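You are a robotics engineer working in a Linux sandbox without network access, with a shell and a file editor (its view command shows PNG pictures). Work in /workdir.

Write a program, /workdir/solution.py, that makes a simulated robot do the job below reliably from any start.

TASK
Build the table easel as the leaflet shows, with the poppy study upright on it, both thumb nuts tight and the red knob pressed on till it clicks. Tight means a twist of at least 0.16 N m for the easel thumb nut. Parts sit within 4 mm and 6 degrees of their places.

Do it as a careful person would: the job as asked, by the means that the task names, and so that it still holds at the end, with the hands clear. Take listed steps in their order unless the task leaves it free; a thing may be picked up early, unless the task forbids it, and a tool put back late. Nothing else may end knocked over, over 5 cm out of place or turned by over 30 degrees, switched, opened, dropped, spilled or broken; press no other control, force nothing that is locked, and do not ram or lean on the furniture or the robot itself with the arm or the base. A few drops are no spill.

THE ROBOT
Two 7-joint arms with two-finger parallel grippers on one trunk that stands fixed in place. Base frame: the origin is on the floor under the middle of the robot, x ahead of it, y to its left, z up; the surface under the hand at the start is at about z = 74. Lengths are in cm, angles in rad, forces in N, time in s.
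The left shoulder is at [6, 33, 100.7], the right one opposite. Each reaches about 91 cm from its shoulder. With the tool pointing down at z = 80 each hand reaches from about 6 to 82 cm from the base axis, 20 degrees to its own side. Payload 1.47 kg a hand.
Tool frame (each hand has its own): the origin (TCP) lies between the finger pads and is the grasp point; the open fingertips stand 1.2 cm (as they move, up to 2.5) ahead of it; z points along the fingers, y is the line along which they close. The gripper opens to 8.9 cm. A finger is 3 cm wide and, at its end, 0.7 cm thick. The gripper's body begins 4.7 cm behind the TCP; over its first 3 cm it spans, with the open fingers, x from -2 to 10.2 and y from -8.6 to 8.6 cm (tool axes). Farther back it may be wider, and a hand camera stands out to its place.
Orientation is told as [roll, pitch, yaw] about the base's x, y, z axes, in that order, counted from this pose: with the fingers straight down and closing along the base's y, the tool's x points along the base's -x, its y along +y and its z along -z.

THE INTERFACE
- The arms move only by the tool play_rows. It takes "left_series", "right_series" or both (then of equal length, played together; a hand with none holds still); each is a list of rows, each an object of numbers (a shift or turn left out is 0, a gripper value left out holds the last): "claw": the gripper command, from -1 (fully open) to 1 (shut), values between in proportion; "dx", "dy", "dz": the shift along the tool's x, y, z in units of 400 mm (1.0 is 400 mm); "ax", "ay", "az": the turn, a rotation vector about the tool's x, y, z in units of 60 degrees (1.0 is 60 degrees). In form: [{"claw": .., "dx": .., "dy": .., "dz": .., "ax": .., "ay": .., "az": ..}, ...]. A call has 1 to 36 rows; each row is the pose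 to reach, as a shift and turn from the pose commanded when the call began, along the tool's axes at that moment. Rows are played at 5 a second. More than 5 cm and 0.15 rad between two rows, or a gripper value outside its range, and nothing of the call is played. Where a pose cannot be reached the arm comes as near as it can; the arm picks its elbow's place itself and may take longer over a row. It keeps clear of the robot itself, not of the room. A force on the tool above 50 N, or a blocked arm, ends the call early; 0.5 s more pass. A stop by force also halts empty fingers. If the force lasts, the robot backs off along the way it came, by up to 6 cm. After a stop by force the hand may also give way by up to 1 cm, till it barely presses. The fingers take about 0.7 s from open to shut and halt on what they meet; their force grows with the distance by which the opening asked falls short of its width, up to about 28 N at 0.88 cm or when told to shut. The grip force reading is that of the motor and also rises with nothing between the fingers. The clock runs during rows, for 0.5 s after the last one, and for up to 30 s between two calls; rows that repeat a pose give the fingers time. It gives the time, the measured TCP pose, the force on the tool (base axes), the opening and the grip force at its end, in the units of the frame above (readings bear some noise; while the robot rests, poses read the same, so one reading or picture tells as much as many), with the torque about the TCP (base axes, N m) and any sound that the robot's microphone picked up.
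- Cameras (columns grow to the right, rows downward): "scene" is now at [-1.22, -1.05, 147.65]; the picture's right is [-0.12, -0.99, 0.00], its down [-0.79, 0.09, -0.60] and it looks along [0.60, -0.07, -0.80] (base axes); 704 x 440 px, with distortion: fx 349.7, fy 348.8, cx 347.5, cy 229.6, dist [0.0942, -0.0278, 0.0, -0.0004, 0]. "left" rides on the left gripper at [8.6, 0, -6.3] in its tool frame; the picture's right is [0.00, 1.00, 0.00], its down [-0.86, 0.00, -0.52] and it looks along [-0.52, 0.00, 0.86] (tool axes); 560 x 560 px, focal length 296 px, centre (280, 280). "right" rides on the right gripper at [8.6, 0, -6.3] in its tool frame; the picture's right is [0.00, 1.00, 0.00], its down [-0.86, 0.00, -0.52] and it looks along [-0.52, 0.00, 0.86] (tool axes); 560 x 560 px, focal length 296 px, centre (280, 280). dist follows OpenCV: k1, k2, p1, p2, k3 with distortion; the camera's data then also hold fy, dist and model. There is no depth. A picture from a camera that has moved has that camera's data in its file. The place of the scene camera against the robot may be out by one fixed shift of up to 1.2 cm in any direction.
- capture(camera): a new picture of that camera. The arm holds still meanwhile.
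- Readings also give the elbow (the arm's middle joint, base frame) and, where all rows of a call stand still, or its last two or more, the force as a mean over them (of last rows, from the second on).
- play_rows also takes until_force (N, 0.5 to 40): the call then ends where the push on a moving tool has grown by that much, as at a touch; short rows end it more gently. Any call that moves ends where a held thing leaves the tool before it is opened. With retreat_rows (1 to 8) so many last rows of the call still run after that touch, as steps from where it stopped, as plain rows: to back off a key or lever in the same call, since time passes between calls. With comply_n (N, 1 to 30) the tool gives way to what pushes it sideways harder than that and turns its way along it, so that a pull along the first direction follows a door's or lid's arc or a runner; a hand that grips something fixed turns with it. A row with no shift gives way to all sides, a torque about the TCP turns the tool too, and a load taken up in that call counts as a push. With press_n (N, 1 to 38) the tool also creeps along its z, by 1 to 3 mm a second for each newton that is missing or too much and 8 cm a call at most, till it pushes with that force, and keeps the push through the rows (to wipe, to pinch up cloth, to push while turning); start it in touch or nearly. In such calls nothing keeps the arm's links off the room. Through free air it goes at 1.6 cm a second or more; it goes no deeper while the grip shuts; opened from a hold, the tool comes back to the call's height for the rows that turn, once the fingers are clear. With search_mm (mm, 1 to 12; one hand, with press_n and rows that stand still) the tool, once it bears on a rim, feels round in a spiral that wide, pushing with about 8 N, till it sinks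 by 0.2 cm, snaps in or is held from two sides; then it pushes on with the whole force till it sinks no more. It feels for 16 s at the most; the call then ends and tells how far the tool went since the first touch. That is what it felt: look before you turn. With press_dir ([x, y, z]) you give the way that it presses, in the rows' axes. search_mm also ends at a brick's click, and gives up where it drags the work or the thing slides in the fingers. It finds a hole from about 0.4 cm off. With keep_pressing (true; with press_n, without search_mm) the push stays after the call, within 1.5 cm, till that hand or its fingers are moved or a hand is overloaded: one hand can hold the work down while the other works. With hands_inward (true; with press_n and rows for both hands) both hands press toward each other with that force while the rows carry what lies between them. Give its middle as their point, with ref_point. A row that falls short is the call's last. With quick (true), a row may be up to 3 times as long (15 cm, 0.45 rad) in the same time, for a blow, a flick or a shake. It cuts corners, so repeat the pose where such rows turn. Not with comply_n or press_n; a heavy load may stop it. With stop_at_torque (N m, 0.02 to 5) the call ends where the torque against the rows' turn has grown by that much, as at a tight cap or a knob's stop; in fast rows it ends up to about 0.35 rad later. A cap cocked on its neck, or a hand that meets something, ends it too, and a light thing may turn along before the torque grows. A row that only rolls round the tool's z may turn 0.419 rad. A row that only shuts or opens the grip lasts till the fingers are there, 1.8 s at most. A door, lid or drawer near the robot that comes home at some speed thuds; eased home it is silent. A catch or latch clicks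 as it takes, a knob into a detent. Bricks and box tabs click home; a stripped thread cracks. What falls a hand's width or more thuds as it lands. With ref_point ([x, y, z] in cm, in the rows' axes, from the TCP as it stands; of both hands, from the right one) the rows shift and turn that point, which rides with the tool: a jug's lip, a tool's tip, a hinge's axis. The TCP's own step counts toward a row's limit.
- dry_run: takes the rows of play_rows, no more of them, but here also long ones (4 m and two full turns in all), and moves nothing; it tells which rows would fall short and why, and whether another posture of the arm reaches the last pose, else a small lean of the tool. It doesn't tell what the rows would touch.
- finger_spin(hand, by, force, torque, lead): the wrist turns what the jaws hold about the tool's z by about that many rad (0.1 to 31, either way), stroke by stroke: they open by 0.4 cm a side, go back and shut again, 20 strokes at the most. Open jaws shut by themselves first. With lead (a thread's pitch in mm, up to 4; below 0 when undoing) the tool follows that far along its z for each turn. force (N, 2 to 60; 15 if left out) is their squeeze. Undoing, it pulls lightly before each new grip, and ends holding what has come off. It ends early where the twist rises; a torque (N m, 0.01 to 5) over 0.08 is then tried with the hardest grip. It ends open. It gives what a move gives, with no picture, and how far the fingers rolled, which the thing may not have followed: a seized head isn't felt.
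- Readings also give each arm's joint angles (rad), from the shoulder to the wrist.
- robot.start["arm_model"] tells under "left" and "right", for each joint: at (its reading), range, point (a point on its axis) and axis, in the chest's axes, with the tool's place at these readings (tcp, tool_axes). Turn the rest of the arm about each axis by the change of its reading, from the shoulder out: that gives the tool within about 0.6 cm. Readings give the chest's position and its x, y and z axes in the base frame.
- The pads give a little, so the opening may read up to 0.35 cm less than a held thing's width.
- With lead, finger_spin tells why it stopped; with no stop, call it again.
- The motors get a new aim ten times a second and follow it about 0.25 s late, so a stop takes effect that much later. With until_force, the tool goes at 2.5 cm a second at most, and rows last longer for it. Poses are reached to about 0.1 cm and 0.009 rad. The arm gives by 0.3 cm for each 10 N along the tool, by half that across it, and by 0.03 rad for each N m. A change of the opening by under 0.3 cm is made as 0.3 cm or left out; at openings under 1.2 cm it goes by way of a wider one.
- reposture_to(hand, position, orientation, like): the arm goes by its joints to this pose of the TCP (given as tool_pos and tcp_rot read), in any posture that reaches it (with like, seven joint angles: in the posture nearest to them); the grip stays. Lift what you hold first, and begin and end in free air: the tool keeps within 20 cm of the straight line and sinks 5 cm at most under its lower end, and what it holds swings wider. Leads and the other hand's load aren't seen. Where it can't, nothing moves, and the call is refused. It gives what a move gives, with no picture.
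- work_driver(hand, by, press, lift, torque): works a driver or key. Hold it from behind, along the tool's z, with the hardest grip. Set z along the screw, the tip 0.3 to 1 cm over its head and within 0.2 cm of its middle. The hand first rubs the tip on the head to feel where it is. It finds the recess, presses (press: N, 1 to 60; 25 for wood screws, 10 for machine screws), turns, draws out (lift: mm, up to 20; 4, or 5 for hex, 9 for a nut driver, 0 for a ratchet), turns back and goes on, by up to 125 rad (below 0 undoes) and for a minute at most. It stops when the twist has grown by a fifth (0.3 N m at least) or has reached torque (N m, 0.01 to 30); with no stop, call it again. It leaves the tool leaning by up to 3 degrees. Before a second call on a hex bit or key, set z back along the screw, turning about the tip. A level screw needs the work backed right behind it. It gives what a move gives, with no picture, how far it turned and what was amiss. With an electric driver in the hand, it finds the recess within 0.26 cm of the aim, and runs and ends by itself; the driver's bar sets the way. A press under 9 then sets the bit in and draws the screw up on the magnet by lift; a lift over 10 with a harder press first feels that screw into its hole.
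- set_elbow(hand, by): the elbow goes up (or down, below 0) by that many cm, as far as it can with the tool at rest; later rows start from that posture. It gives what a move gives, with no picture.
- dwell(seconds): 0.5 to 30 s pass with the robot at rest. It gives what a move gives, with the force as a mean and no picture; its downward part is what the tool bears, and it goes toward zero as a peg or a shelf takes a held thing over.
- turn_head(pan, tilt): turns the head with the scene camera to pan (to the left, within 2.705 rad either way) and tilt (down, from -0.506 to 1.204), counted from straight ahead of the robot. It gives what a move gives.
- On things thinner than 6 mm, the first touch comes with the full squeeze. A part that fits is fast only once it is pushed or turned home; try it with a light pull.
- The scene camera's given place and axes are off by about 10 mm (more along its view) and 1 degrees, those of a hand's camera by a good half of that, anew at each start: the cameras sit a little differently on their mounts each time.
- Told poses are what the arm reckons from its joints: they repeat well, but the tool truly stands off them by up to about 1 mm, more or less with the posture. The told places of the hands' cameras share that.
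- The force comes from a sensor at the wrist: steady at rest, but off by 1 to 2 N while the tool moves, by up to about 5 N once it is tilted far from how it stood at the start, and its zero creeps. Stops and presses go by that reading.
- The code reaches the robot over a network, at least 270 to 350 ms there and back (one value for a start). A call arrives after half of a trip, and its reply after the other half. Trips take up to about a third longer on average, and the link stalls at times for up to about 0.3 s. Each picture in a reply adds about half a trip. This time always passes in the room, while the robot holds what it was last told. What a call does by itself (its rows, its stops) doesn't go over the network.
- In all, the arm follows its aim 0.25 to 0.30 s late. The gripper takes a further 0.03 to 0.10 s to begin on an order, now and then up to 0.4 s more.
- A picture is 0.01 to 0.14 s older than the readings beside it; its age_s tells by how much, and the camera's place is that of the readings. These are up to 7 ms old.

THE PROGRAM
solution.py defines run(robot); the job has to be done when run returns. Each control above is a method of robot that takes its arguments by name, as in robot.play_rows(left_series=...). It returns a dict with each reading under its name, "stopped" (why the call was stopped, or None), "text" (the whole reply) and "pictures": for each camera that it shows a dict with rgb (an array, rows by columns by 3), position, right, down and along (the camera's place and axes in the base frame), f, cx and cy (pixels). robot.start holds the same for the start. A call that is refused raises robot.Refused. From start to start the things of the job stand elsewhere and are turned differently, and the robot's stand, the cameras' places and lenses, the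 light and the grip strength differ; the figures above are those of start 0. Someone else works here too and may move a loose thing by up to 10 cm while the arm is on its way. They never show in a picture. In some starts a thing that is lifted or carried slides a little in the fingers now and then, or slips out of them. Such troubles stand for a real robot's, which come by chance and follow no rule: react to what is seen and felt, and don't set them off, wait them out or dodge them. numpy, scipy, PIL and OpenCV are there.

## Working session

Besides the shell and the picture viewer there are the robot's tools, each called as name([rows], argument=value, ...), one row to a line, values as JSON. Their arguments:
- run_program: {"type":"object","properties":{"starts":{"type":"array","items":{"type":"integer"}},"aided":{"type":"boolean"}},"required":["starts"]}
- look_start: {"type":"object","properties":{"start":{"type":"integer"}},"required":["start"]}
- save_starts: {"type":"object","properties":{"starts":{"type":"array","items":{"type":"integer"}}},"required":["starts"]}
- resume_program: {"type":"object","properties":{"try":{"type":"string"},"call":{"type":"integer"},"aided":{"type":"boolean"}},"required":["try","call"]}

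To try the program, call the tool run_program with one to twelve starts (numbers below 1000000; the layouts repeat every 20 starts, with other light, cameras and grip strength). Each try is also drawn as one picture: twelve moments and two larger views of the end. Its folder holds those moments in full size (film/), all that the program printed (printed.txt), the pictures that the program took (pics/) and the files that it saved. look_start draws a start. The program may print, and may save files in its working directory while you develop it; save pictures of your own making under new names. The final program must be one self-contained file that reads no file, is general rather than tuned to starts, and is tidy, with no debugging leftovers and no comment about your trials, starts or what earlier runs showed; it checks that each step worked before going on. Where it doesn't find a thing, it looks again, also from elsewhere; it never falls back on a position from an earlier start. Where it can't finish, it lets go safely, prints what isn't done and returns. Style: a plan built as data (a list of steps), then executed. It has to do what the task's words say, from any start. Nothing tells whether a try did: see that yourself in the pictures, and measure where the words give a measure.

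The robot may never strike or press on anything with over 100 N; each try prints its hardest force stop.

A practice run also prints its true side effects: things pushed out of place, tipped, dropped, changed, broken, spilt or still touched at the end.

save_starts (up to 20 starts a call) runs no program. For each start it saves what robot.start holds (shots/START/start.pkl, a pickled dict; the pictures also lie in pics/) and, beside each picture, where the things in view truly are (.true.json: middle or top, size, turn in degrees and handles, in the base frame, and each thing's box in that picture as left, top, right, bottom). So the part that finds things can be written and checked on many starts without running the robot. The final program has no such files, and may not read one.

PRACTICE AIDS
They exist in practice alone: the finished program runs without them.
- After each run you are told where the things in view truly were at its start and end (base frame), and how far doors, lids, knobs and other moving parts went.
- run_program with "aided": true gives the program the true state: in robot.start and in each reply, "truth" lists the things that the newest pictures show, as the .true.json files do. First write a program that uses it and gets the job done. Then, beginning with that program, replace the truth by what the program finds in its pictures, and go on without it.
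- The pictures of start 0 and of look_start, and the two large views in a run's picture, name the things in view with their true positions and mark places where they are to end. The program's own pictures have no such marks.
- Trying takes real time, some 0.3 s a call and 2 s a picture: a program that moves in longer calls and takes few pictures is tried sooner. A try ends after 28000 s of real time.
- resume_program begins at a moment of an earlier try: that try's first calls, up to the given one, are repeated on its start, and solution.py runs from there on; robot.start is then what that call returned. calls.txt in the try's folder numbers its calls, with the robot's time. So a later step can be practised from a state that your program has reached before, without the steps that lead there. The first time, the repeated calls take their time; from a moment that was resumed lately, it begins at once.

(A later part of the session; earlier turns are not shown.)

```bash
cd /workdir && cat > t8.py <<'E'
from dev import *
exec(source('abcde'))
for d,side in (('runs/007_start5','right'),('runs/006_start1','left'),('runs/006_start3','left')):
    L=log(d); aim=None; print(d,L[0][3]['chest position'],L[0][3][side+'_tool_pos']); last=None
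    for n,name,k,o in L:
        if name=='reposture_to' and k['hand']==side: aim=pose(k['position'],Rotation.from_euler('xyz',k['orientation']).as_matrix()@DOWN)
        elif name=='play_rows':
            r=k[side+'_series'][-1]; aim=aim@from_twist(np.array([r[a] for a in('dx','dy','dz','ax','ay','az')])*np.repeat([40,PI/3],3))
        else: continue
        if n<48: print(name[:3],aim[:3,3],Rotation.from_matrix(aim[:3,:3]@DOWN).as_euler('xyz'),o[side+'_tool_pos'],o[side+'_tcp_rot'])
E
python3 t8.py | cut -c1-140
```

```text
runs/007_start5 [0.01, -0.01, 100.71] [36.59, -52.58, 107.8]
rep [53.8 -8.9 98. ] [0.    0.    1.571] [53.76, -8.97, 98.0] [0.003, -0.002, 1.569]
pla [53.8 -8.9 86. ] [0.    0.    1.571] [53.78, -8.98, 86.04] [0.0, 0.002, 1.57]
pla [53.8 -8.9 86. ] [0.    0.    1.571] [53.76, -8.89, 86.02] [0.0, 0.002, 1.57]
pla [53.8   -8.925 86.   ] [0.    0.    1.571] [53.76, -8.9, 86.02] [0.0, 0.002, 1.57]
pla [53.8  -8.95 86.  ] [0.    0.    1.571] [53.76, -8.9, 86.02] [0.0, 0.002, 1.57]
pla [53.8   -8.975 86.   ] [0.    0.    1.571] [53.87, -9.0, 86.01] [0.0, 0.002, 1.57]
pla [53.8 -9.  86. ] [0.    0.    1.571] [53.86, -8.99, 86.01] [0.0, 0.002, 1.57]
pla [53.8   -9.025 86.   ] [0.    0.    1.571] [53.86, -8.99, 86.01] [0.0, 0.002, 1.57]
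pla [53.8  -9.05 86.  ] [0.    0.    1.571] [53.87, -9.11, 86.01] [0.0, 0.002, 1.57]
pla [53.8   -9.075 86.   ] [0.    0.    1.571] [53.87, -9.1, 86.02] [0.0, 0.002, 1.57]
pla [53.8  -9.05 86.  ] [0.    0.    1.571] [53.87, -9.1, 86.02] [0.0, 0.002, 1.57]
pla [53.8   -9.025 86.   ] [0.    0.    1.571] [53.87, -9.1, 86.02] [0.0, 0.002, 1.57]
pla [53.8 -9.  86. ] [0.    0.    1.571] [53.86, -8.98, 86.02] [0.0, 0.002, 1.57]
pla [53.8   -8.975 86.   ] [0.    0.    1.571] [53.86, -8.99, 86.02] [0.0, 0.002, 1.57]
pla [53.775 -8.975 86.   ] [0.    0.    1.571] [53.74, -8.99, 86.02] [0.0, 0.002, 1.57]
pla [53.75  -8.975 86.   ] [0.    0.    1.571] [53.75, -8.99, 86.02] [0.0, 0.002, 1.57]
pla [53.725 -8.975 86.   ] [0.    0.    1.571] [53.75, -8.99, 86.02] [0.0, 0.002, 1.57]
pla [53.7   -8.975 86.   ] [0.    0.    1.571] [53.75, -8.99, 86.02] [0.0, 0.002, 1.57]
pla [53.675 -8.975 86.   ] [0.    0.    1.571] [53.75, -8.99, 86.02] [0.0, 0.002, 1.57]
pla [53.65  -8.975 86.   ] [0.    0.    1.571] [53.68, -8.98, 86.0] [0.0, 0.002, 1.57]
pla [53.625 -8.975 86.   ] [0.    0.    1.571] [53.69, -8.98, 86.0] [0.0, 0.002, 1.57]
pla [53.65  -8.975 86.   ] [0.    0.    1.571] [53.68, -8.98, 86.0] [0.0, 0.002, 1.57]
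pla [53.675 -8.975 86.   ] [0.    0.    1.571] [53.68, -8.98, 86.0] [0.0, 0.002, 1.57]
pla [53.7   -8.975 86.   ] [0.    0.    1.571] [53.76, -9.0, 86.03] [0.0, 0.002, 1.57]
runs/006_start1 [-0.0, 0.0, 100.7] [38.91, -4.34, 107.4]
rep [ 37.798  14.    107.783] [0.   0.25 0.  ] [37.76, 13.93, 107.77] [0.0, 0.245, 0.002]
rep [ 44.      7.202 107.783] [ 0.     0.25  -1.571] [44.03, 7.21, 107.75] [-0.003, 0.246, -1.573]
rep [ 55.875  14.    106.165] [ 0.     0.544 -3.142] [55.86, 14.07, 106.19] [-0.001, 0.543, -3.142]
rep [ 44.975 -20.8    94.165] [ 0.     0.544 -3.142] [44.89, -20.89, 94.09] [0.0, 0.541, -3.136]
rep [45.757  0.453 95.72 ] [0. 0. 1.] [45.77, 0.45, 95.69] [0.004, 0.004, 1.003]
pla [45.752  0.445 95.72 ] [0. 0. 1.] [45.78, 0.44, 95.69] [0.002, 0.004, 1.005]
pla [45.698  0.361 95.72 ] [0. 0. 1.] [45.75, 0.35, 95.68] [0.002, 0.004, 1.005]
pla [45.671  0.319 95.72 ] [0. 0. 1.] [45.76, 0.36, 95.68] [0.002, 0.004, 1.005]
pla [45.655  0.294 95.72 ] [0. 0. 1.] [45.6, 0.28, 95.67] [0.002, 0.004, 1.005]
pla [45.671  0.319 95.72 ] [0. 0. 1.] [45.62, 0.29, 95.67] [0.002, 0.004, 1.005]
pla [45.698  0.361 95.72 ] [0. 0. 1.] [45.67, 0.39, 95.68] [0.002, 0.004, 1.005]
pla [45.656  0.388 95.72 ] [0. 0. 1.] [45.66, 0.38, 95.68] [0.002, 0.004, 1.005]
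pla [45.698  0.361 95.72 ] [0. 0. 1.] [45.66, 0.38, 95.68] [0.002, 0.004, 1.005]
pla [45.698  0.361 95.12 ] [0. 0. 1.] [45.67, 0.35, 95.11] [0.004, 0.004, 1.005]
pla [45.698  0.361 95.72 ] [0. 0. 1.] [45.65, 0.37, 95.72] [0.002, 0.004, 1.005]
pla [45.698  0.361 95.72 ] [0. 0. 1.] [45.67, 0.36, 95.7] [0.004, 0.004, 1.005]
rep [ 38.62  45.   105.72] [0. 0. 0.] [38.55, 44.99, 105.74] [-0.002, 0.0, 0.0]
runs/006_start3 [-0.0, -0.0, 100.69] [45.55, -8.11, 102.14]
rep [ 37.798  14.    107.783] [0.   0.25 0.  ] [37.8, 13.92, 107.82] [0.002, 0.248, -0.003]
rep [ 44.      7.202 107.783] [ 0.     0.25  -1.571] [44.03, 7.23, 107.8] [-0.002, 0.246, -1.571]
rep [ 55.875  14.    106.165] [ 0.     0.544 -3.142] [55.92, 14.04, 106.18] [0.0, 0.546, 3.14]
rep [ 48.175 -15.9    94.165] [ 0.     0.544 -3.142] [48.25, -15.79, 94.19] [0.0, 0.539, 3.138]
rep [48.957  5.353 95.72 ] [0. 0. 1.] [48.93, 5.37, 95.75] [0.0, 0.004, 1.002]
pla [48.952  5.345 95.72 ] [0. 0. 1.] [48.94, 5.38, 95.75] [0.0, 0.003, 1.003]
pla [48.898  5.261 95.72 ] [0. 0. 1.] [48.95, 5.25, 95.73] [0.0, 0.003, 1.003]
pla [48.871  5.219 95.72 ] [0. 0. 1.] [48.92, 5.18, 95.74] [0.0, 0.003, 1.003]
pla [48.855  5.194 95.72 ] [0. 0. 1.] [48.93, 5.19, 95.74] [0.0, 0.003, 1.003]
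pla [48.871  5.219 95.72 ] [0. 0. 1.] [48.93, 5.19, 95.74] [0.0, 0.003, 1.003]
pla [48.898  5.261 95.72 ] [0. 0. 1.] [48.93, 5.19, 95.74] [0.0, 0.003, 1.003]
pla [48.856  5.288 95.72 ] [0. 0. 1.] [48.83, 5.3, 95.78] [0.0, 0.003, 1.003]
pla [48.898  5.261 95.72 ] [0. 0. 1.] [48.95, 5.29, 95.73] [0.0, 0.003, 1.003]
pla [48.898  5.261 95.12 ] [0. 0. 1.] [48.83, 5.3, 95.11] [0.002, 0.003, 1.003]
pla [48.898  5.261 95.72 ] [0. 0. 1.] [48.87, 5.27, 95.75] [0.0, 0.003, 1.003]
pla [48.898  5.261 95.72 ] [0. 0. 1.] [48.86, 5.27, 95.71] [0.0, 0.003, 1.003]
rep [ 38.62  45.   105.72] [0. 0. 0.] [38.65, 45.03, 105.71] [-0.003, 0.0, 0.005]
```

```bash
cd /workdir; ls; ls src runs v | head -100; wc -l src/*.py *.py
```

```text
ba0.py
cal12L.npy
cal12left.npy
cal12right.npy
dev.py
geo.py
kin0.py
lib0.py
logger.py
montage.py
pics
runs
shots
solution.py
src
start0
t0.py
t1.py
t2.py
t3.py
t4.py
t5.py
t6.py
t7.py
t8.py
v
x1.py
x2.py
runs:
002_start12
003_start12
004_start12
005_start11
005_start13
006_start0
006_start1
006_start14
006_start16
006_start2
006_start3
006_start4
006_start5
006_start6
006_start7
006_start8
006_start9
007_start5
007_start7

src:
a_math.py
b_shapes.py
c_hand.py
d_vision.py
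e_arm.py

v:
l0.png
l1.png
l2.png
l3.png
m.png
m1.png
m2.png
mleft.png
mright.png
p1.png
p2.png
rect0.png
rect1.png
rect10.png
rect11.png
rect2.png
rect3.png
rect4.png
rect5.png
rect6.png
rect7.png
rect8.png
rect9.png
  161 src/a_math.py
  112 src/b_shapes.py
   28 src/c_hand.py
  206 src/d_vision.py
  175 src/e_arm.py
   40 ba0.py
   44 dev.py
   19 geo.py
   35 kin0.py
   37 lib0.py
   19 logger.py
   13 montage.py
  714 solution.py
   82 t0.py
   23 t1.py
   25 t2.py
    8 t3.py
   28 t4.py
   11 t5.py
   15 t6.py
   19 t7.py
   10 t8.py
   35 x1.py
   13 x2.py
 1872 total
```

```bash
cd /workdir; cat src/a_math.py src/b_shapes.py src/c_hand.py
```

```text
"""Builds the table easel from its loose parts, in the order of the leaflet.

The hand cameras are calibrated on the fingers and the easel base. Every part is found by its
colour and outline and then located by fitting its edges. A part is gripped in a way that suits
both its pick-up and its place, lined up with its place by sight, and pushed home by feel.
Lengths are in cm, angles in rad, poses are 4 x 4 matrices in the robot's base frame.
"""
import itertools
from dataclasses import dataclass, field

import cv2
import numpy as np
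from scipy import ndimage
from scipy.spatial.transform import Rotation

# ---------------------------------------------------------------------------- poses and boxes

X, Y, Z = np.eye(3)
PI = np.pi
TABLE = 74.0


def unit(v):
    v = np.asarray(v, float)
    return v / np.maximum(np.linalg.norm(v, axis=-1, keepdims=True), 1e-12)


def pose(position=(0, 0, 0), axes=None):
    T = np.eye(4)
    T[:3, 3] = position
    if axes is not None:
        T[:3, :3] = axes
    return T


def shift(x=0.0, y=0.0, z=0.0):
    return pose((x, y, z))


def turn(axis, angle):
    return pose(axes=cv2.Rodrigues(np.asarray(axis, float) * angle)[0])


def inv(T):
    return pose(-T[:3, :3].T @ T[:3, 3], T[:3, :3].T)


def moved(T, points):
    return np.asarray(points, float) @ T[:3, :3].T + T[:3, 3]


def from_twist(v):
    """The pose for a shift (first three numbers) and a rotation vector (last three)."""
    return pose(v[:3], cv2.Rodrigues(np.array(v[3:], float))[0])


def to_twist(T):
    return np.r_[T[:3, 3], Rotation.from_matrix(T[:3, :3]).as_rotvec()]


def gap(A, B):
    """Distance and angle between two poses."""
    v = to_twist(inv(A) @ B)
    return np.linalg.norm(v[:3]), np.linalg.norm(v[3:])


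def between(A, B, shares):
    v = to_twist(inv(A) @ B)
    return [A @ from_twist(v * s) for s in shares]


def yaw_of(T):
    return np.arctan2(T[1, 0], T[0, 0])


def wrapped(angle):
    return (angle + PI) % (2 * PI) - PI


class Boxes:
    """A set of oriented boxes: middles, axes (as columns) and half sizes."""

    def __init__(self, middle=(), axes=(), half=()):
        self.middle = np.reshape(np.asarray(middle, float), (-1, 3))
        self.axes = np.reshape(np.asarray(axes, float), (-1, 3, 3))
        self.half = np.reshape(np.asarray(half, float), (-1, 3))

    @staticmethod
    def of(*corner_pairs):
        lo, hi = np.array(corner_pairs, float).transpose(1, 0, 2)
        return Boxes((lo + hi) / 2, [np.eye(3)] * len(lo), abs(hi - lo) / 2)

    @staticmethod
    def join(sets):
        sets = [Boxes()] + list(sets)
        return Boxes(*(np.concatenate([getattr(s, k) for s in sets])
                       for k in ("middle", "axes", "half")))

    def __len__(self):
        return len(self.middle)

    def __add__(self, other):
        return Boxes.join([self, other])

    def __getitem__(self, index):
        return Boxes(self.middle[index], self.axes[index], self.half[index])

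    def at(self, T):
        """The boxes carried to one pose, or to each of several poses in turn."""
        T = np.reshape(T, (-1, 1, 4, 4))
        middle = (T[..., :3, :3] @ self.middle[..., None])[..., 0] + T[..., :3, 3]
        return Boxes(middle, T[..., :3, :3] @ self.axes, np.tile(self.half, (len(T), 1)))

    def grown(self, by):
        return Boxes(self.middle, self.axes, np.maximum(self.half + by, 0.01))

    def extent(self):
        return (abs(self.axes) @ self.half[..., None])[..., 0]

    def corners(self):
        signs = np.array(list(itertools.product((-1, 1), repeat=3)))
        return self.middle[:, None] + (self.half[:, None] * signs) @ self.axes.transpose(0, 2, 1)

    def hide(self, points, eye):
        """Which of the points have a box between them and the eye."""
        if not len(self) or not len(points):
            return np.zeros(len(points), bool)
        start = ((eye - self.middle)[:, None] @ self.axes)
        way = (points - eye) @ self.axes
        way = np.where(abs(way) < 1e-9, 1e-9, way)
        a, b = (-self.half[:, None] - start) / way, (self.half[:, None] - start) / way
        enter, leave = np.minimum(a, b).max(2), np.maximum(a, b).min(2)
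        return ((enter < leave) & (enter < 1) & (leave > 0)).any(0)

    def clearance(self, others, enough=3.0):
        """For each box its gap to the nearest of the others, by separating axes."""
        result = np.full(len(self), float(enough))
        if not len(self) or not len(others):
            return result
        near = np.ones((len(self), len(others)), bool)
        mine, theirs = self.extent() + enough, others.extent()
        for k in range(3):
            near &= (abs(self.middle[:, k, None] - others.middle[:, k])
                     < mine[:, k, None] + theirs[:, k])
        i, j = np.nonzero(near)
        C = self.axes[i].transpose(0, 2, 1) @ others.axes[j]
        t = ((others.middle[j] - self.middle[i])[:, None] @ self.axes[i])[:, 0]
        a, b, A = self.half[i], others.half[j], abs(C)
        best = np.maximum((abs(t) - a - (A @ b[..., None])[..., 0]).max(1),
                          (abs(t[:, None] @ C)[:, 0] - b - (a[:, None] @ A)[:, 0]).max(1))
        for m, n in itertools.product(range(3), repeat=2):
            m1, m2, n1, n2 = (m + 1) % 3, (m + 2) % 3, (n + 1) % 3, (n + 2) % 3
            apart = (abs(t[:, m2] * C[:, m1, n] - t[:, m1] * C[:, m2, n])
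                     - a[:, m1] * A[:, m2, n] - a[:, m2] * A[:, m1, n]
                     - b[:, n1] * A[:, m, n2] - b[:, n2] * A[:, m, n1])
            length = np.sqrt(np.maximum(1 - C[:, m, n] ** 2, 0))
            best = np.maximum(best, np.where(length > 0.05, apart / (length + 1e-9), -np.inf))
        np.minimum.at(result, i, best)
        return result


# ---------------------------------------------------------------------------- shapes

def spread(n):
    """n numbers in 0..1 such that those under any limit lie evenly along the list."""
    return (np.arange(n) * 0.61803398875 + 0.3) % 1


class Shape:
    """What a thing looks like (edge points, round flanks) and the room that it takes (boxes)."""
    SPACING = 0.12

    def __init__(self, colour=None):
        self.colour = colour
        self.edges = np.zeros((0, 14))    # point, tangent, the two faces' normals, rank, spacing
        self.flanks = []
        self.hull = Boxes()
        self.core = Boxes()

    def _add(self, points, tangents, normal_a, normal_b, spacing):
        n = len(points)
        columns = [np.broadcast_to(v, (n, 3)) for v in (points, tangents, normal_a, normal_b)]
        self.edges = np.vstack([self.edges, np.column_stack(columns + [spread(n), [spacing] * n])])
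        return self

    def line(self, a, b, normal_a, normal_b):
        a, b = np.asarray(a, float), np.asarray(b, float)
        length = np.linalg.norm(b - a)
        inset = min(0.12, length / 3) / length
        shares = np.linspace(inset, 1 - inset, max(1, int(length / self.SPACING) - 1))
        return self._add(a + shares[:, None] * (b - a), unit(b - a), normal_a, normal_b,
                         self.SPACING)

    def ring(self, middle, axis, radius, hole=False, faces=((1, 0), (0, 1))):
        """A round edge; faces gives its two faces' normals as (along the axis, outward)."""
        n = max(24, int(2 * PI * radius / self.SPACING))
        a = (np.arange(n)[:, None] + 0.5) * 2 * PI / n
        u = unit(np.cross(axis, X if abs(axis[0]) < 0.5 else Y))
        out = np.cos(a) * u + np.sin(a) * np.cross(axis, u)
        normals = [unit(s * axis + r * out) for s, r in (((1, 0), (1, 0)) if hole else faces)]
        return self._add(middle + radius * out, np.cross(axis, out), *normals, 2 * PI * radius / n)

    def window(self, x, y, z, half_x, half_y, side=1):
        """The rim of an oblong hole in a level face."""
        c = [(x + i * half_x, y + j * half_y, z) for i, j in ((-1, -1), (1, -1), (1, 1), (-1, 1))]
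        for k in range(4):
            self.line(c[k - 1], c[k], side * Z, side * Z)
        return self

    def prism(self, outline, axis, lo, hi):
        """A counter-clockwise outline, drawn out along x (outline in y, z) or z (in x, y)."""
        u, v, w = (Y, Z, X) if axis == "x" else (X, Y, Z)
        corners = np.array([a * u + b * v for a, b in outline])
        sides = np.roll(corners, -1, 0) - corners
        normals = unit(np.cross(sides, w))
        for k, corner in enumerate(corners):
            for level, face in ((lo, -w), (hi, w)):
                self.line(corner + level * w, corner + sides[k] + level * w, normals[k], face)
            if np.cross(normals[k - 1], normals[k]) @ w > 0.55:
                self.line(corner + lo * w, corner + hi * w, normals[k - 1], normals[k])
        return self

    def solid(self, lo, hi):
        self.hull += Boxes.of((lo, hi))
        self.core += Boxes.of((lo, hi)).grown(-0.03)
        return self

    def block(self, lo, hi):
        outline = [(lo[0], lo[1]), (hi[0], lo[1]), (hi[0], hi[1]), (lo[0], hi[1])]
        return self.prism(outline, "z", lo[2], hi[2]).solid(lo, hi)

    def rod(self, radius, lo, hi, axis=Z, ends=(True, True)):
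        """A cylinder about an axis through the origin."""
        self.flanks.append((lo * axis, hi * axis, radius))
        for level, side, shown in zip((lo, hi), (-1, 1), ends):
            if shown:
                self.ring(level * axis, side * axis, radius)
        upright = np.eye(4) if axis[2] else turn(X, -PI / 2)
        for angle in np.arange(4) * PI / 4 if radius > 1.5 else (0, PI / 2):
            wide, narrow = radius * np.array((0.97, 0.4) if radius > 1.5 else (1.0, 0.65))
            self.hull += Boxes.of(((-wide, -narrow, lo), (wide, narrow, hi))).at(
                upright @ turn(Z, angle))
        inner = 0.68 * radius
        self.core += Boxes.of(((-inner, -inner, lo + 0.03), (inner, inner, hi - 0.03))).at(upright)
        return self

    def outline(self, eye, spacing):
        """Points and tangents of the edges that face the eye, about spacing (rad) apart."""
        e = self.edges
        sight = eye - e[:, :3]
        distance = np.linalg.norm(sight, axis=1)
        facing = np.maximum((e[:, 6:9] * sight).sum(1), (e[:, 9:12] * sight).sum(1)) / distance
        across = np.linalg.norm(np.cross(e[:, 3:6], sight), axis=1) / distance
        keep = (facing > 0.03) & (e[:, 12] * spacing < e[:, 13] * across / distance)
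        points, tangents = [e[keep, :3]], [e[keep, 3:6]]
        for a, b, radius in self.flanks:
            axis = unit(b - a)
            out = eye - a - axis * ((eye - a) @ axis)
            far = np.linalg.norm(out)
            if far > 1.2 * radius:
                away = np.linalg.norm(eye - (a + b) / 2)
                n = max(1, int(np.linalg.norm(b - a) * far / away ** 2 / spacing))
                line = a + (np.arange(n)[:, None] + 0.5) / n * (b - a)
                for side in (-1, 1):
                    lean = radius / far
                    normal = (lean * out + side * np.sqrt(1 - lean ** 2) * np.cross(axis, out))
                    points.append(line + radius * normal / far)
                    tangents.append(np.tile(axis, (n, 1)))
        points, tangents = np.vstack(points), np.vstack(tangents)
        keep = ~self.core.hide(points, eye)
        return points[keep], tangents[keep]


# ---------------------------------------------------------------------------- the gripper

DOWN = np.diag([-1.0, 1.0, -1.0])
CAMERA = shift(8.62, 0, -6.28) @ turn(Y, -0.5439) @ turn(Z, PI / 2)
WIDE_OPEN = 8.9


def finger_reach(opening):
    """How far the fingertips stand ahead of the TCP; they swing on 5.5 cm links."""
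    return np.sqrt(5.5 ** 2 - (opening / 2 - 0.904) ** 2) - 2.954


def hand_boxes(opening):
    """The gripper in its tool frame: fingertips, pads, knuckles, body, and last the camera."""
    tip, pad = finger_reach(opening), opening / 2
    fingers = [((-wide, side * pad, tip - root), (wide, side * (pad + thick), tip - end))
               for wide, thick, root, end in ((1.35, 0.65, 0.3, 0), (1.6, 0.65, 1.3, 0.3),
                                              (1.6, 1.25, 3.7, 1.3), (1.3, 2.2, 5.0, 3.7))
               for side in (-1, 1)]
    links = 6 + 0.3 * opening
    return Boxes.of(*fingers, ((-1.3, -links, -9.5), (1.3, -pad, tip - 5)),
                    ((-1.3, pad, -9.5), (1.3, links, tip - 5)),
                    ((-2.1, -4, -7.7), (2.1, 4, -4.7)), ((-3.8, -5, -15), (3.8, 5, -7.7)),
                    ((-5.8, -3, -11.7), (-3.3, 3, -8)), ((-4.2, -4.2, -29), (4.2, 4.2, -15)),
                    ((3.5, -0.7, -12.5), (6.5, 0.7, -9.3)), ((6.5, -0.7, -10.5), (8.5, 0.7, -7.8)),
                    ((7.5, -1.5, -9.4), (11.0, 1.5, -5.8)))
```

```bash
cd /workdir; cat src/d_vision.py src/e_arm.py
```

```text
# ---------------------------------------------------------------------------- fitting edges

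class Guess:
    """A pose that is known roughly, with the covariance of a twist in its own axes."""

    def __init__(self, T=None, cm=0.1, rad=0.01):
        self.T = np.eye(4) if T is None else np.array(T)
        self.doubt(cm, rad)

    def doubt(self, cm, rad, axes=None):
        """Sets the uncertainty; with axes, the figures hold along those of the parent frame."""
        self.cov = np.diag(np.r_[np.ones(3) * cm, np.ones(3) * rad] ** 2)
        if axes is not None:
            into = np.kron(np.eye(2), self.T[:3, :3].T @ axes)
            self.cov = into @ self.cov @ into.T
        return self

    def sigma(self, point=(0, 0, 0)):
        """The standard deviation of a point that rides with the pose, along its own axes."""
        J = np.hstack([np.eye(3), np.cross(np.eye(3), point).T])
        return np.sqrt(np.diag(J @ self.cov @ J.T))


def resolve(chain):
    """The product of a chain of poses and guesses, and the frame of each guess in it."""
    T, frames = np.eye(4), []
    for link in chain:
        T = T @ (link.T if isinstance(link, Guess) else link)
        if isinstance(link, Guess):
            frames.append((link, T))
    return T, frames


class View:
    """One picture, with the chain of poses that leads to its camera."""
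    MIX = np.array([[0.33, 0.45, 0.22], [1.3, -1.3, 0.0], [0.45, 0.45, -0.9]], np.float32)

    def __init__(self, picture, chain, hand):
        self.rgb = np.asarray(picture["rgb"])[..., :3]
        self.chain, self.hand = chain, hand
        self.f = float(picture["f"])
        self.centre = np.array([picture["cx"], picture["cy"]], float) - 0.5
        self.size = np.array(self.rgb.shape[1::-1])
        mixed = cv2.transform(self.rgb.astype(np.float32), self.MIX)
        smooth = cv2.GaussianBlur(mixed, (0, 0), 0.6)
        smooth[..., 1:] = cv2.GaussianBlur(mixed[..., 1:], (0, 0), 1.0)
        light = cv2.GaussianBlur(smooth[..., 0], (0, 0), 6.0)[..., None] + 40
        self.slopes = [cv2.Scharr(smooth, cv2.CV_32F, *d) / (32 * light) for d in ((1, 0), (0, 1))]

    @property
    def T(self):
        return resolve(self.chain)[0]

    def project(self, points):
        local = moved(inv(self.T), points)
        depth = np.maximum(local[..., 2:], 1e-3)
        return self.f * local[..., :2] / depth + self.centre, depth[..., 0]

    def contains(self, pixels, border=4):
        return ((pixels > border) & (pixels < self.size - 1 - border)).all(-1)

    def strength(self, pixels, normals, reach):
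        """How clear an edge lies at each step along the normals, from -reach to reach."""
        steps = np.arange(-reach, reach + 1, dtype=np.float32)
        grid = pixels[:, None] + steps[:, None] * normals[:, None]
        along = (normals[:, ::-1] * (1, -1))[:, None]
        grids = [np.float32(grid + k * along) for k in (-1.3, 0, 1.3)]
        gx, gy = (sum(cv2.remap(s, g, None, cv2.INTER_LINEAR) for g in grids) / 3
                  for s in self.slopes)
        nx, ny = np.float32(normals.T)[:, :, None, None]
        across = np.linalg.norm(gx * nx + gy * ny, axis=2)
        return np.maximum(across - 0.5 * np.linalg.norm(gx * ny - gy * nx, axis=2), 0)


class Sighting:
    """The edges of one shape that a view should show, and where the picture has them."""
    STEP = 4.0
    FAINT = 0.02

    def __init__(self, view, shape, chain, blockers=None):
        self.view, self.shape, self.chain = view, shape, chain
        self.blockers = Boxes() if blockers is None else blockers
        self.select()

    def select(self):
        T, eye = resolve(self.chain)[0], self.view.T[:3, 3]
        points, tangents = self.shape.outline(moved(inv(T), eye), self.STEP / self.view.f)
        pixels, depth = self.view.project(moved(T, points))
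        keep = np.flatnonzero(self.view.contains(pixels) & (depth > 2))
        keep = keep[~self.blockers.hide(moved(T, points[keep]), eye)]
        self.points, self.tangents = points[keep], tangents[keep]
        self.miss = np.full(len(keep), np.inf)
        self.trust = np.zeros(len(keep))

    def __len__(self):
        return len(self.points)

    def linearise(self, free):
        """Pixels, edge normals, and how the edges move along those with the free guesses."""
        T, own = resolve(self.chain)
        C, others = resolve(self.view.chain)
        world = moved(T, self.points)
        local = moved(inv(C), world)
        flat = local[:, :2] / local[:, 2:]
        t = self.tangents @ T[:3, :3].T @ C[:3, :3]
        normals = unit(t[:, :2] - flat * t[:, 2:])[:, ::-1] * (1, -1)
        pull = np.column_stack([normals, -(normals * flat).sum(1)]) * self.view.f / local[:, 2:]
        pull = pull @ C[:3, :3].T
        J = np.zeros((len(world), 6 * len(free)))
        for frames, sign in ((own, 1), (others, -1)):
            for guess, F in frames:
                if guess in free:
                    k = 6 * free.index(guess)
                    J[:, k:k + 3] += sign * pull @ F[:3, :3]
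                    J[:, k + 3:k + 6] += sign * np.cross(world - F[:3, 3], pull) @ F[:3, :3]
        return self.view.f * flat + self.view.centre, normals, J

    def match(self, reach):
        """Takes for each point the clearest edge nearby."""
        pixels, normals, _ = self.linearise([])
        g = self.view.strength(pixels, normals, int(np.ceil(reach)) + 1)
        left, mid, right = g[:, :-2], g[:, 1:-1], g[:, 2:]
        steps = np.arange(mid.shape[1]) - mid.shape[1] // 2
        peak = (mid >= left) & (mid > right)
        offset = steps + peak * 0.5 * (right - left) / np.maximum(2 * mid - left - right, 1e-9)
        clear = peak * mid ** 2 / (mid ** 2 + self.FAINT ** 2)
        rows, best = np.arange(len(g)), (clear / (1 + (offset / reach * 1.5) ** 2)).argmax(1)
        self.found = pixels + offset[rows, best, None] * normals
        self.trust = clear[rows, best]
        self.miss = offset[rows, best]

    def support(self):
        """The number of points that lie on an edge of the picture."""
        return float((np.minimum(self.trust / 0.4, 1) * (abs(self.miss) < 1.2)).sum())


def support(sightings):
    """The share of the expected edges that the pictures bear out."""
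    return sum(s.support() for s in sightings) / max(sum(len(s) for s in sightings), 12)


def search(sightings, guess):
    """Moves a guess to where the edges agree best, anywhere within its uncertainty."""
    root = np.linalg.cholesky(guess.cov + 1e-12 * np.eye(6))
    tables, slopes = [], []
    parts = [(s, *s.linearise([guess])) for s in sightings if len(s)]
    if not parts:
        return
    swing = np.percentile(np.linalg.norm(np.vstack([p[3] for p in parts]) @ root, axis=1), 90)
    if swing < 0.8:
        return
    reach = int(min(3 * swing + 2, 70))
    every = max(1, sum(len(p[0]) for p in parts) // 220)
    for s, pixels, normals, J in parts:
        g = s.view.strength(pixels[::every], normals[::every], reach)
        tables.append(g ** 2 / (g ** 2 + (1.5 * s.FAINT) ** 2))
        slopes.append(J[::every] @ root)
    table, slope = np.vstack(tables), np.float32(np.vstack(slopes))
    table = np.pad(table - ndimage.uniform_filter1d(table, 9) * 0.5, ((0, 0), (1, 1)))
    first = (np.arange(len(table)) * table.shape[1])[:, None]
    random = np.random.default_rng(0)
    tried, blur = np.vstack([np.zeros(6), random.normal(size=(2500, 6)) * 1.2]), min(swing / 4, 4)
    for _ in range(6):
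        soft = ndimage.gaussian_filter1d(table, max(blur, 0.6)).ravel()
        at = np.clip(slope @ np.float32(tried.T) + reach + 1.5, 0, table.shape[1] - 1)
        score = soft[first + at.astype(np.int32)].mean(0)
        score = score / max(score.max(), 1e-6) - 0.008 * (tried ** 2).sum(1)
        best = tried[np.argsort(-score)[:40]]
        stiffness = slope.T @ slope / len(slope) / max(blur, 0.5) ** 2 + 4 * np.eye(6)
        jitter = random.normal(size=(1000, 6)) @ np.linalg.inv(np.linalg.cholesky(stiffness))
        tried, blur = np.vstack([best, np.repeat(best, 25, 0) + 0.6 * jitter]), blur * 0.6
    guess.T = guess.T @ from_twist(root @ best[0])


def fit(sightings, free, rough=(), reaches=(3.5, 2.5, 1.8)):
    """Adjusts the free guesses so that the edges meet; the rough ones are searched for first."""
    before = [g.T.copy() for g in free]
    prior = np.zeros((6 * len(free),) * 2)
    for k, g in enumerate(free):
        prior[6 * k:6 * k + 6, 6 * k:6 * k + 6] = np.linalg.inv(g.cov + 1e-12 * np.eye(6))
    for guess, which in rough:
        search(which, guess)
        for s in sightings:
            if any(link is guess for link in s.chain + s.view.chain):
                s.select()
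    sightings = [s for s in sightings if len(s)]
    H = prior
    for reach in reaches:
        for s in sightings:
            s.match(reach)
        for scale in (reach / 2, reach / 3, reach / 3):
            away = np.concatenate([to_twist(inv(T) @ g.T) for T, g in zip(before, free)])
            H, b = prior.copy(), -prior @ away
            for s in sightings:
                pixels, normals, J = s.linearise(free)
                s.miss = ((s.found - pixels) * normals).sum(1)
                weight = 1.5 * s.trust / (1 + (s.miss / scale) ** 2) ** 2
                H += J.T @ (weight[:, None] * J)
                b += J.T @ (weight * s.miss)
            for g, step in zip(free, np.linalg.solve(H, b).reshape(-1, 6)):
                g.T = g.T @ from_twist(step)
    cov = np.linalg.inv(H)
    for k, g in enumerate(free):
        g.cov = cov[6 * k:6 * k + 6, 6 * k:6 * k + 6]


# ---------------------------------------------------------------------------- the arms

class Trouble(Exception):
    """A step did not go as planned."""


class Linkage:
    """The kinematics of one arm, for many postures at once."""
    WRISTS = ((0.0, 1.3), (1.5, 1.0), (-1.5, 1.0), (0.0, -0.7))
    NATURAL = np.array([0.0, 0.0, 0.5, 0.0, 0.12, 0.0, 0.0])
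    LEVER = 25.0

    def __init__(self, start, side):
        model = start["arm_model"][side]
        chest = pose(start["chest position"], Rotation.from_matrix(
            np.transpose(start["chest axes"])).as_matrix())
        self.zero = np.array(model["at"], float)
        self.points = moved(chest, model["point"])
        self.axes = unit(model["axis"]) @ chest[:3, :3].T
        self.tool = chest @ pose(model["tcp"], Rotation.from_matrix(
            np.transpose(model["tool_axes"])).as_matrix())
        self.shoulder = self.points[0]
        self.low, self.high = np.transpose(model["range"]) + [[0.1], [-0.1]]
        self.low[3], self.high[3] = 0.35, 2.4
        self.screws = np.zeros((7, 4, 4))
        self.screws[:, :3, :3] = np.cross(np.eye(3), self.axes[:, None])
        self.screws[:, :3, 3] = np.cross(self.points, self.axes)

    def forward(self, q):
        """Tool poses, and each joint's point and axis."""
        angle = (q - self.zero)[..., None, None]
        steps = (np.eye(4) + np.sin(angle) * self.screws
                 + (1 - np.cos(angle)) * (self.screws @ self.screws))
        for k in range(1, 7):
            steps[:, k] = steps[:, k - 1] @ steps[:, k]
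        turned = steps[..., :3, :3]
        return (steps[:, 6] @ self.tool, (turned @ self.points[..., None])[..., 0]
                + steps[..., :3, 3], (turned @ self.axes[..., None])[..., 0])

    def strain(self, q):
        """How awkward the postures are, and the slope of that."""
        over = np.maximum(q - self.high + 0.4, 0) + np.minimum(q - self.low - 0.4, 0)
        flat = np.maximum(0.45 - abs(q[:, 5]), 0)
        slope = 2 * self.NATURAL * q + 8 * over
        slope[:, 5] -= 8 * flat * np.sign(q[:, 5])
        return (self.NATURAL * q ** 2 + 4 * over ** 2).sum(1) + 4 * flat ** 2, slope

    def follow(self, q, goals, rounds=8, relax=0.0):
        """Postures near q that reach the goals, and whether they do."""
        for k in range(rounds + 1):
            T, points, axes = self.forward(q)
            error = np.hstack([(goals[:, :3, 3] - T[:, :3, 3]) / self.LEVER, Rotation.from_matrix(
                goals[:, :3, :3] @ T[:, :3, :3].transpose(0, 2, 1)).as_rotvec()])
            if k == rounds:
                return q, np.linalg.norm(error, axis=1) < 0.004
            J = np.concatenate([np.cross(axes, T[:, None, :3, 3] - points) / self.LEVER, axes], 2)
            drift = -relax * self.strain(q)[1] * (k < rounds - 4)
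            error -= (drift[:, None] @ J)[:, 0]
            step = drift + (J @ np.linalg.solve(J.transpose(0, 2, 1) @ J + 5e-4 * np.eye(6),
                                                error[..., None]))[..., 0]
            q = q + step / np.maximum(abs(step).max(1, keepdims=True) / 0.45, 1)
            if relax and k < rounds // 3:
                q[:, 6] = wrapped(q[:, 6])
                q[:, :6] = np.clip(q[:, :6], self.low[:6], self.high[:6])
            else:
                q = np.clip(q, self.low, self.high)

    def solve(self, goals):
        """Easy postures for the goals: the goals' indices and the postures."""
        wrist = goals[:, :3, 3] - 22 * goals[:, :3, 2] - self.shoulder
        index = np.repeat(np.flatnonzero(np.linalg.norm(wrist, axis=1) < 74), len(self.WRISTS))
        q = np.tile([0, 0.1, 0, 1.5, 0, 0, 0], (len(index), 1))
        if not len(index):
            return index, q
        q[:, 0] = np.arctan2(wrist[index, 1], wrist[index, 0]) * np.sign(self.axes[0, 2])
        q[:, 4:6] = np.tile(self.WRISTS, (len(index) // len(self.WRISTS), 1))
        T, _, axes = self.forward(q)
        now, wanted = T[:, :3, 0], goals[index, :3, 0]
        q[:, 6] = np.arctan2((np.cross(now, wanted) * axes[:, 6]).sum(1), (now * wanted).sum(1))
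        q, reached = self.follow(q, goals[index], 30, relax=0.15)
        return index[reached], q[reached]

    def links(self, q):
        """Four boxes for each posture: upper arm, two parts of the forearm, wrist."""
        T, p, axes = self.forward(q)
        back = T[:, :3, 2]
        elbow_end = p[:, 3] + 0.45 * (p[:, 4] - p[:, 3])
        a = np.stack([p[:, 1], p[:, 3], elbow_end, p[:, 5]], 1)
        b = np.stack([p[:, 3], elbow_end, p[:, 5], T[:, :3, 3] - 24.7 * back], 1)
        along = unit(b - a)
        across = unit(np.cross(axes[:, [3, 3, 3, 5]], along))
        half = np.zeros(a.shape) + [[6.5, 8.5, 6.0], [6.0, 8.5, 5.0], [5.0, 5.5, 3.5], [4.6, 6.0, 4.2]]
        half[..., 2] += np.linalg.norm(b - a, axis=2) / 2
        return Boxes((a + b) / 2, np.stack([across, np.cross(along, across), along], 3), half)


class Arm:
    """One arm with its gripper and camera."""

    def __init__(self, robot, side):
        self.robot, self.side = robot, side
        self.linkage = Linkage(robot.start, side)
        self.mount = Guess(cm=0.5, rad=0.01)
        self.load = None
        self.read(robot.start)
        self.aim = self.tool

    def read(self, reply):
        self.reply = reply
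        value = {key[len(self.side) + 1:]: v for key, v in reply.items() if key.startswith(self.side)}
        self.tool = pose(value["tool_pos"],
                         Rotation.from_euler("xyz", value["tcp_rot"]).as_matrix() @ DOWN)
        self.joints = np.array(value["joint angles"], float)
        self.opening = float(value["opening"])
        self.force = np.array(value["contact_force"], float)
        self.torque = np.array(value["torque"], float)

    def command(self, name, **arguments):
        try:
            self.read(getattr(self.robot, name)(**arguments))
        except self.robot.Refused as refusal:
            raise Trouble(f"{name} was refused: {refusal}") from None

    def play(self, poses, opening=None, **options):
        """Plays the poses as rows; tells whether the last one was reached."""
        for first in range(0, len(poses), 36):
            rows = []
            for T in poses[first:first + 36]:
                twist = to_twist(inv(self.aim) @ T) / np.repeat([40, PI / 3], 3)
                rows.append(dict(zip(("dx", "dy", "dz", "ax", "ay", "az"), map(float, twist))))
                if opening is not None:
                    rows[-1]["claw"] = float(np.clip(1 - 2 * opening / WIDE_OPEN, -1, 1))
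            self.command("play_rows", **{f"{self.side}_series": rows}, **options)
            distance, angle = gap(T, self.tool)
            if self.reply["stopped"] or distance > 0.6 or angle > 0.04:
                self.aim = self.tool
                return False
            self.aim = T
        return True

    def path(self, *goals, step=3.0, start=None):
        poses = [self.aim if start is None else start]
        for goal in goals:
            distance, angle = gap(poses[-1], goal)
            n = int(max(distance / step, angle / 0.11, 1e-6)) + 1
            poses += between(poses[-1], goal, np.arange(1, n + 1) / n)
        return poses[1:]

    def move(self, *goals, step=3.0, opening=None, **options):
        return self.play(self.path(*goals, step=step), opening, **options)

    def set_fingers(self, opening):
        self.play([self.aim], opening)

    def swing(self, goal, q):
        angles = Rotation.from_matrix(goal[:3, :3] @ DOWN).as_euler("xyz")
        self.command("reposture_to", hand=self.side, position=goal[:3, 3].tolist(),
                     orientation=angles.tolist(), like=q.tolist())
        self.aim = goal
        if self.reply["stopped"] or gap(goal, self.tool)[0] > 1.0:
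            self.aim = self.tool
            raise Trouble(f"the {self.side} arm was stopped on its way")

    def boxes(self):
        return self.linkage.links(self.joints[None]) + hand_boxes(self.opening).at(self.tool)

    def capture(self):
        picture = self.robot.capture(camera=self.side)["pictures"][self.side]
        axes = np.column_stack([picture[key] for key in ("right", "down", "along")])
        camera = pose(picture["position"], Rotation.from_matrix(axes).as_matrix())
        self.tool = camera @ inv(CAMERA)
        return View(picture, [camera, Guess(cm=0.1, rad=0.003), self.mount],
                    hand_boxes(self.opening)[:-3].grown(0.12).at(self.tool))
```

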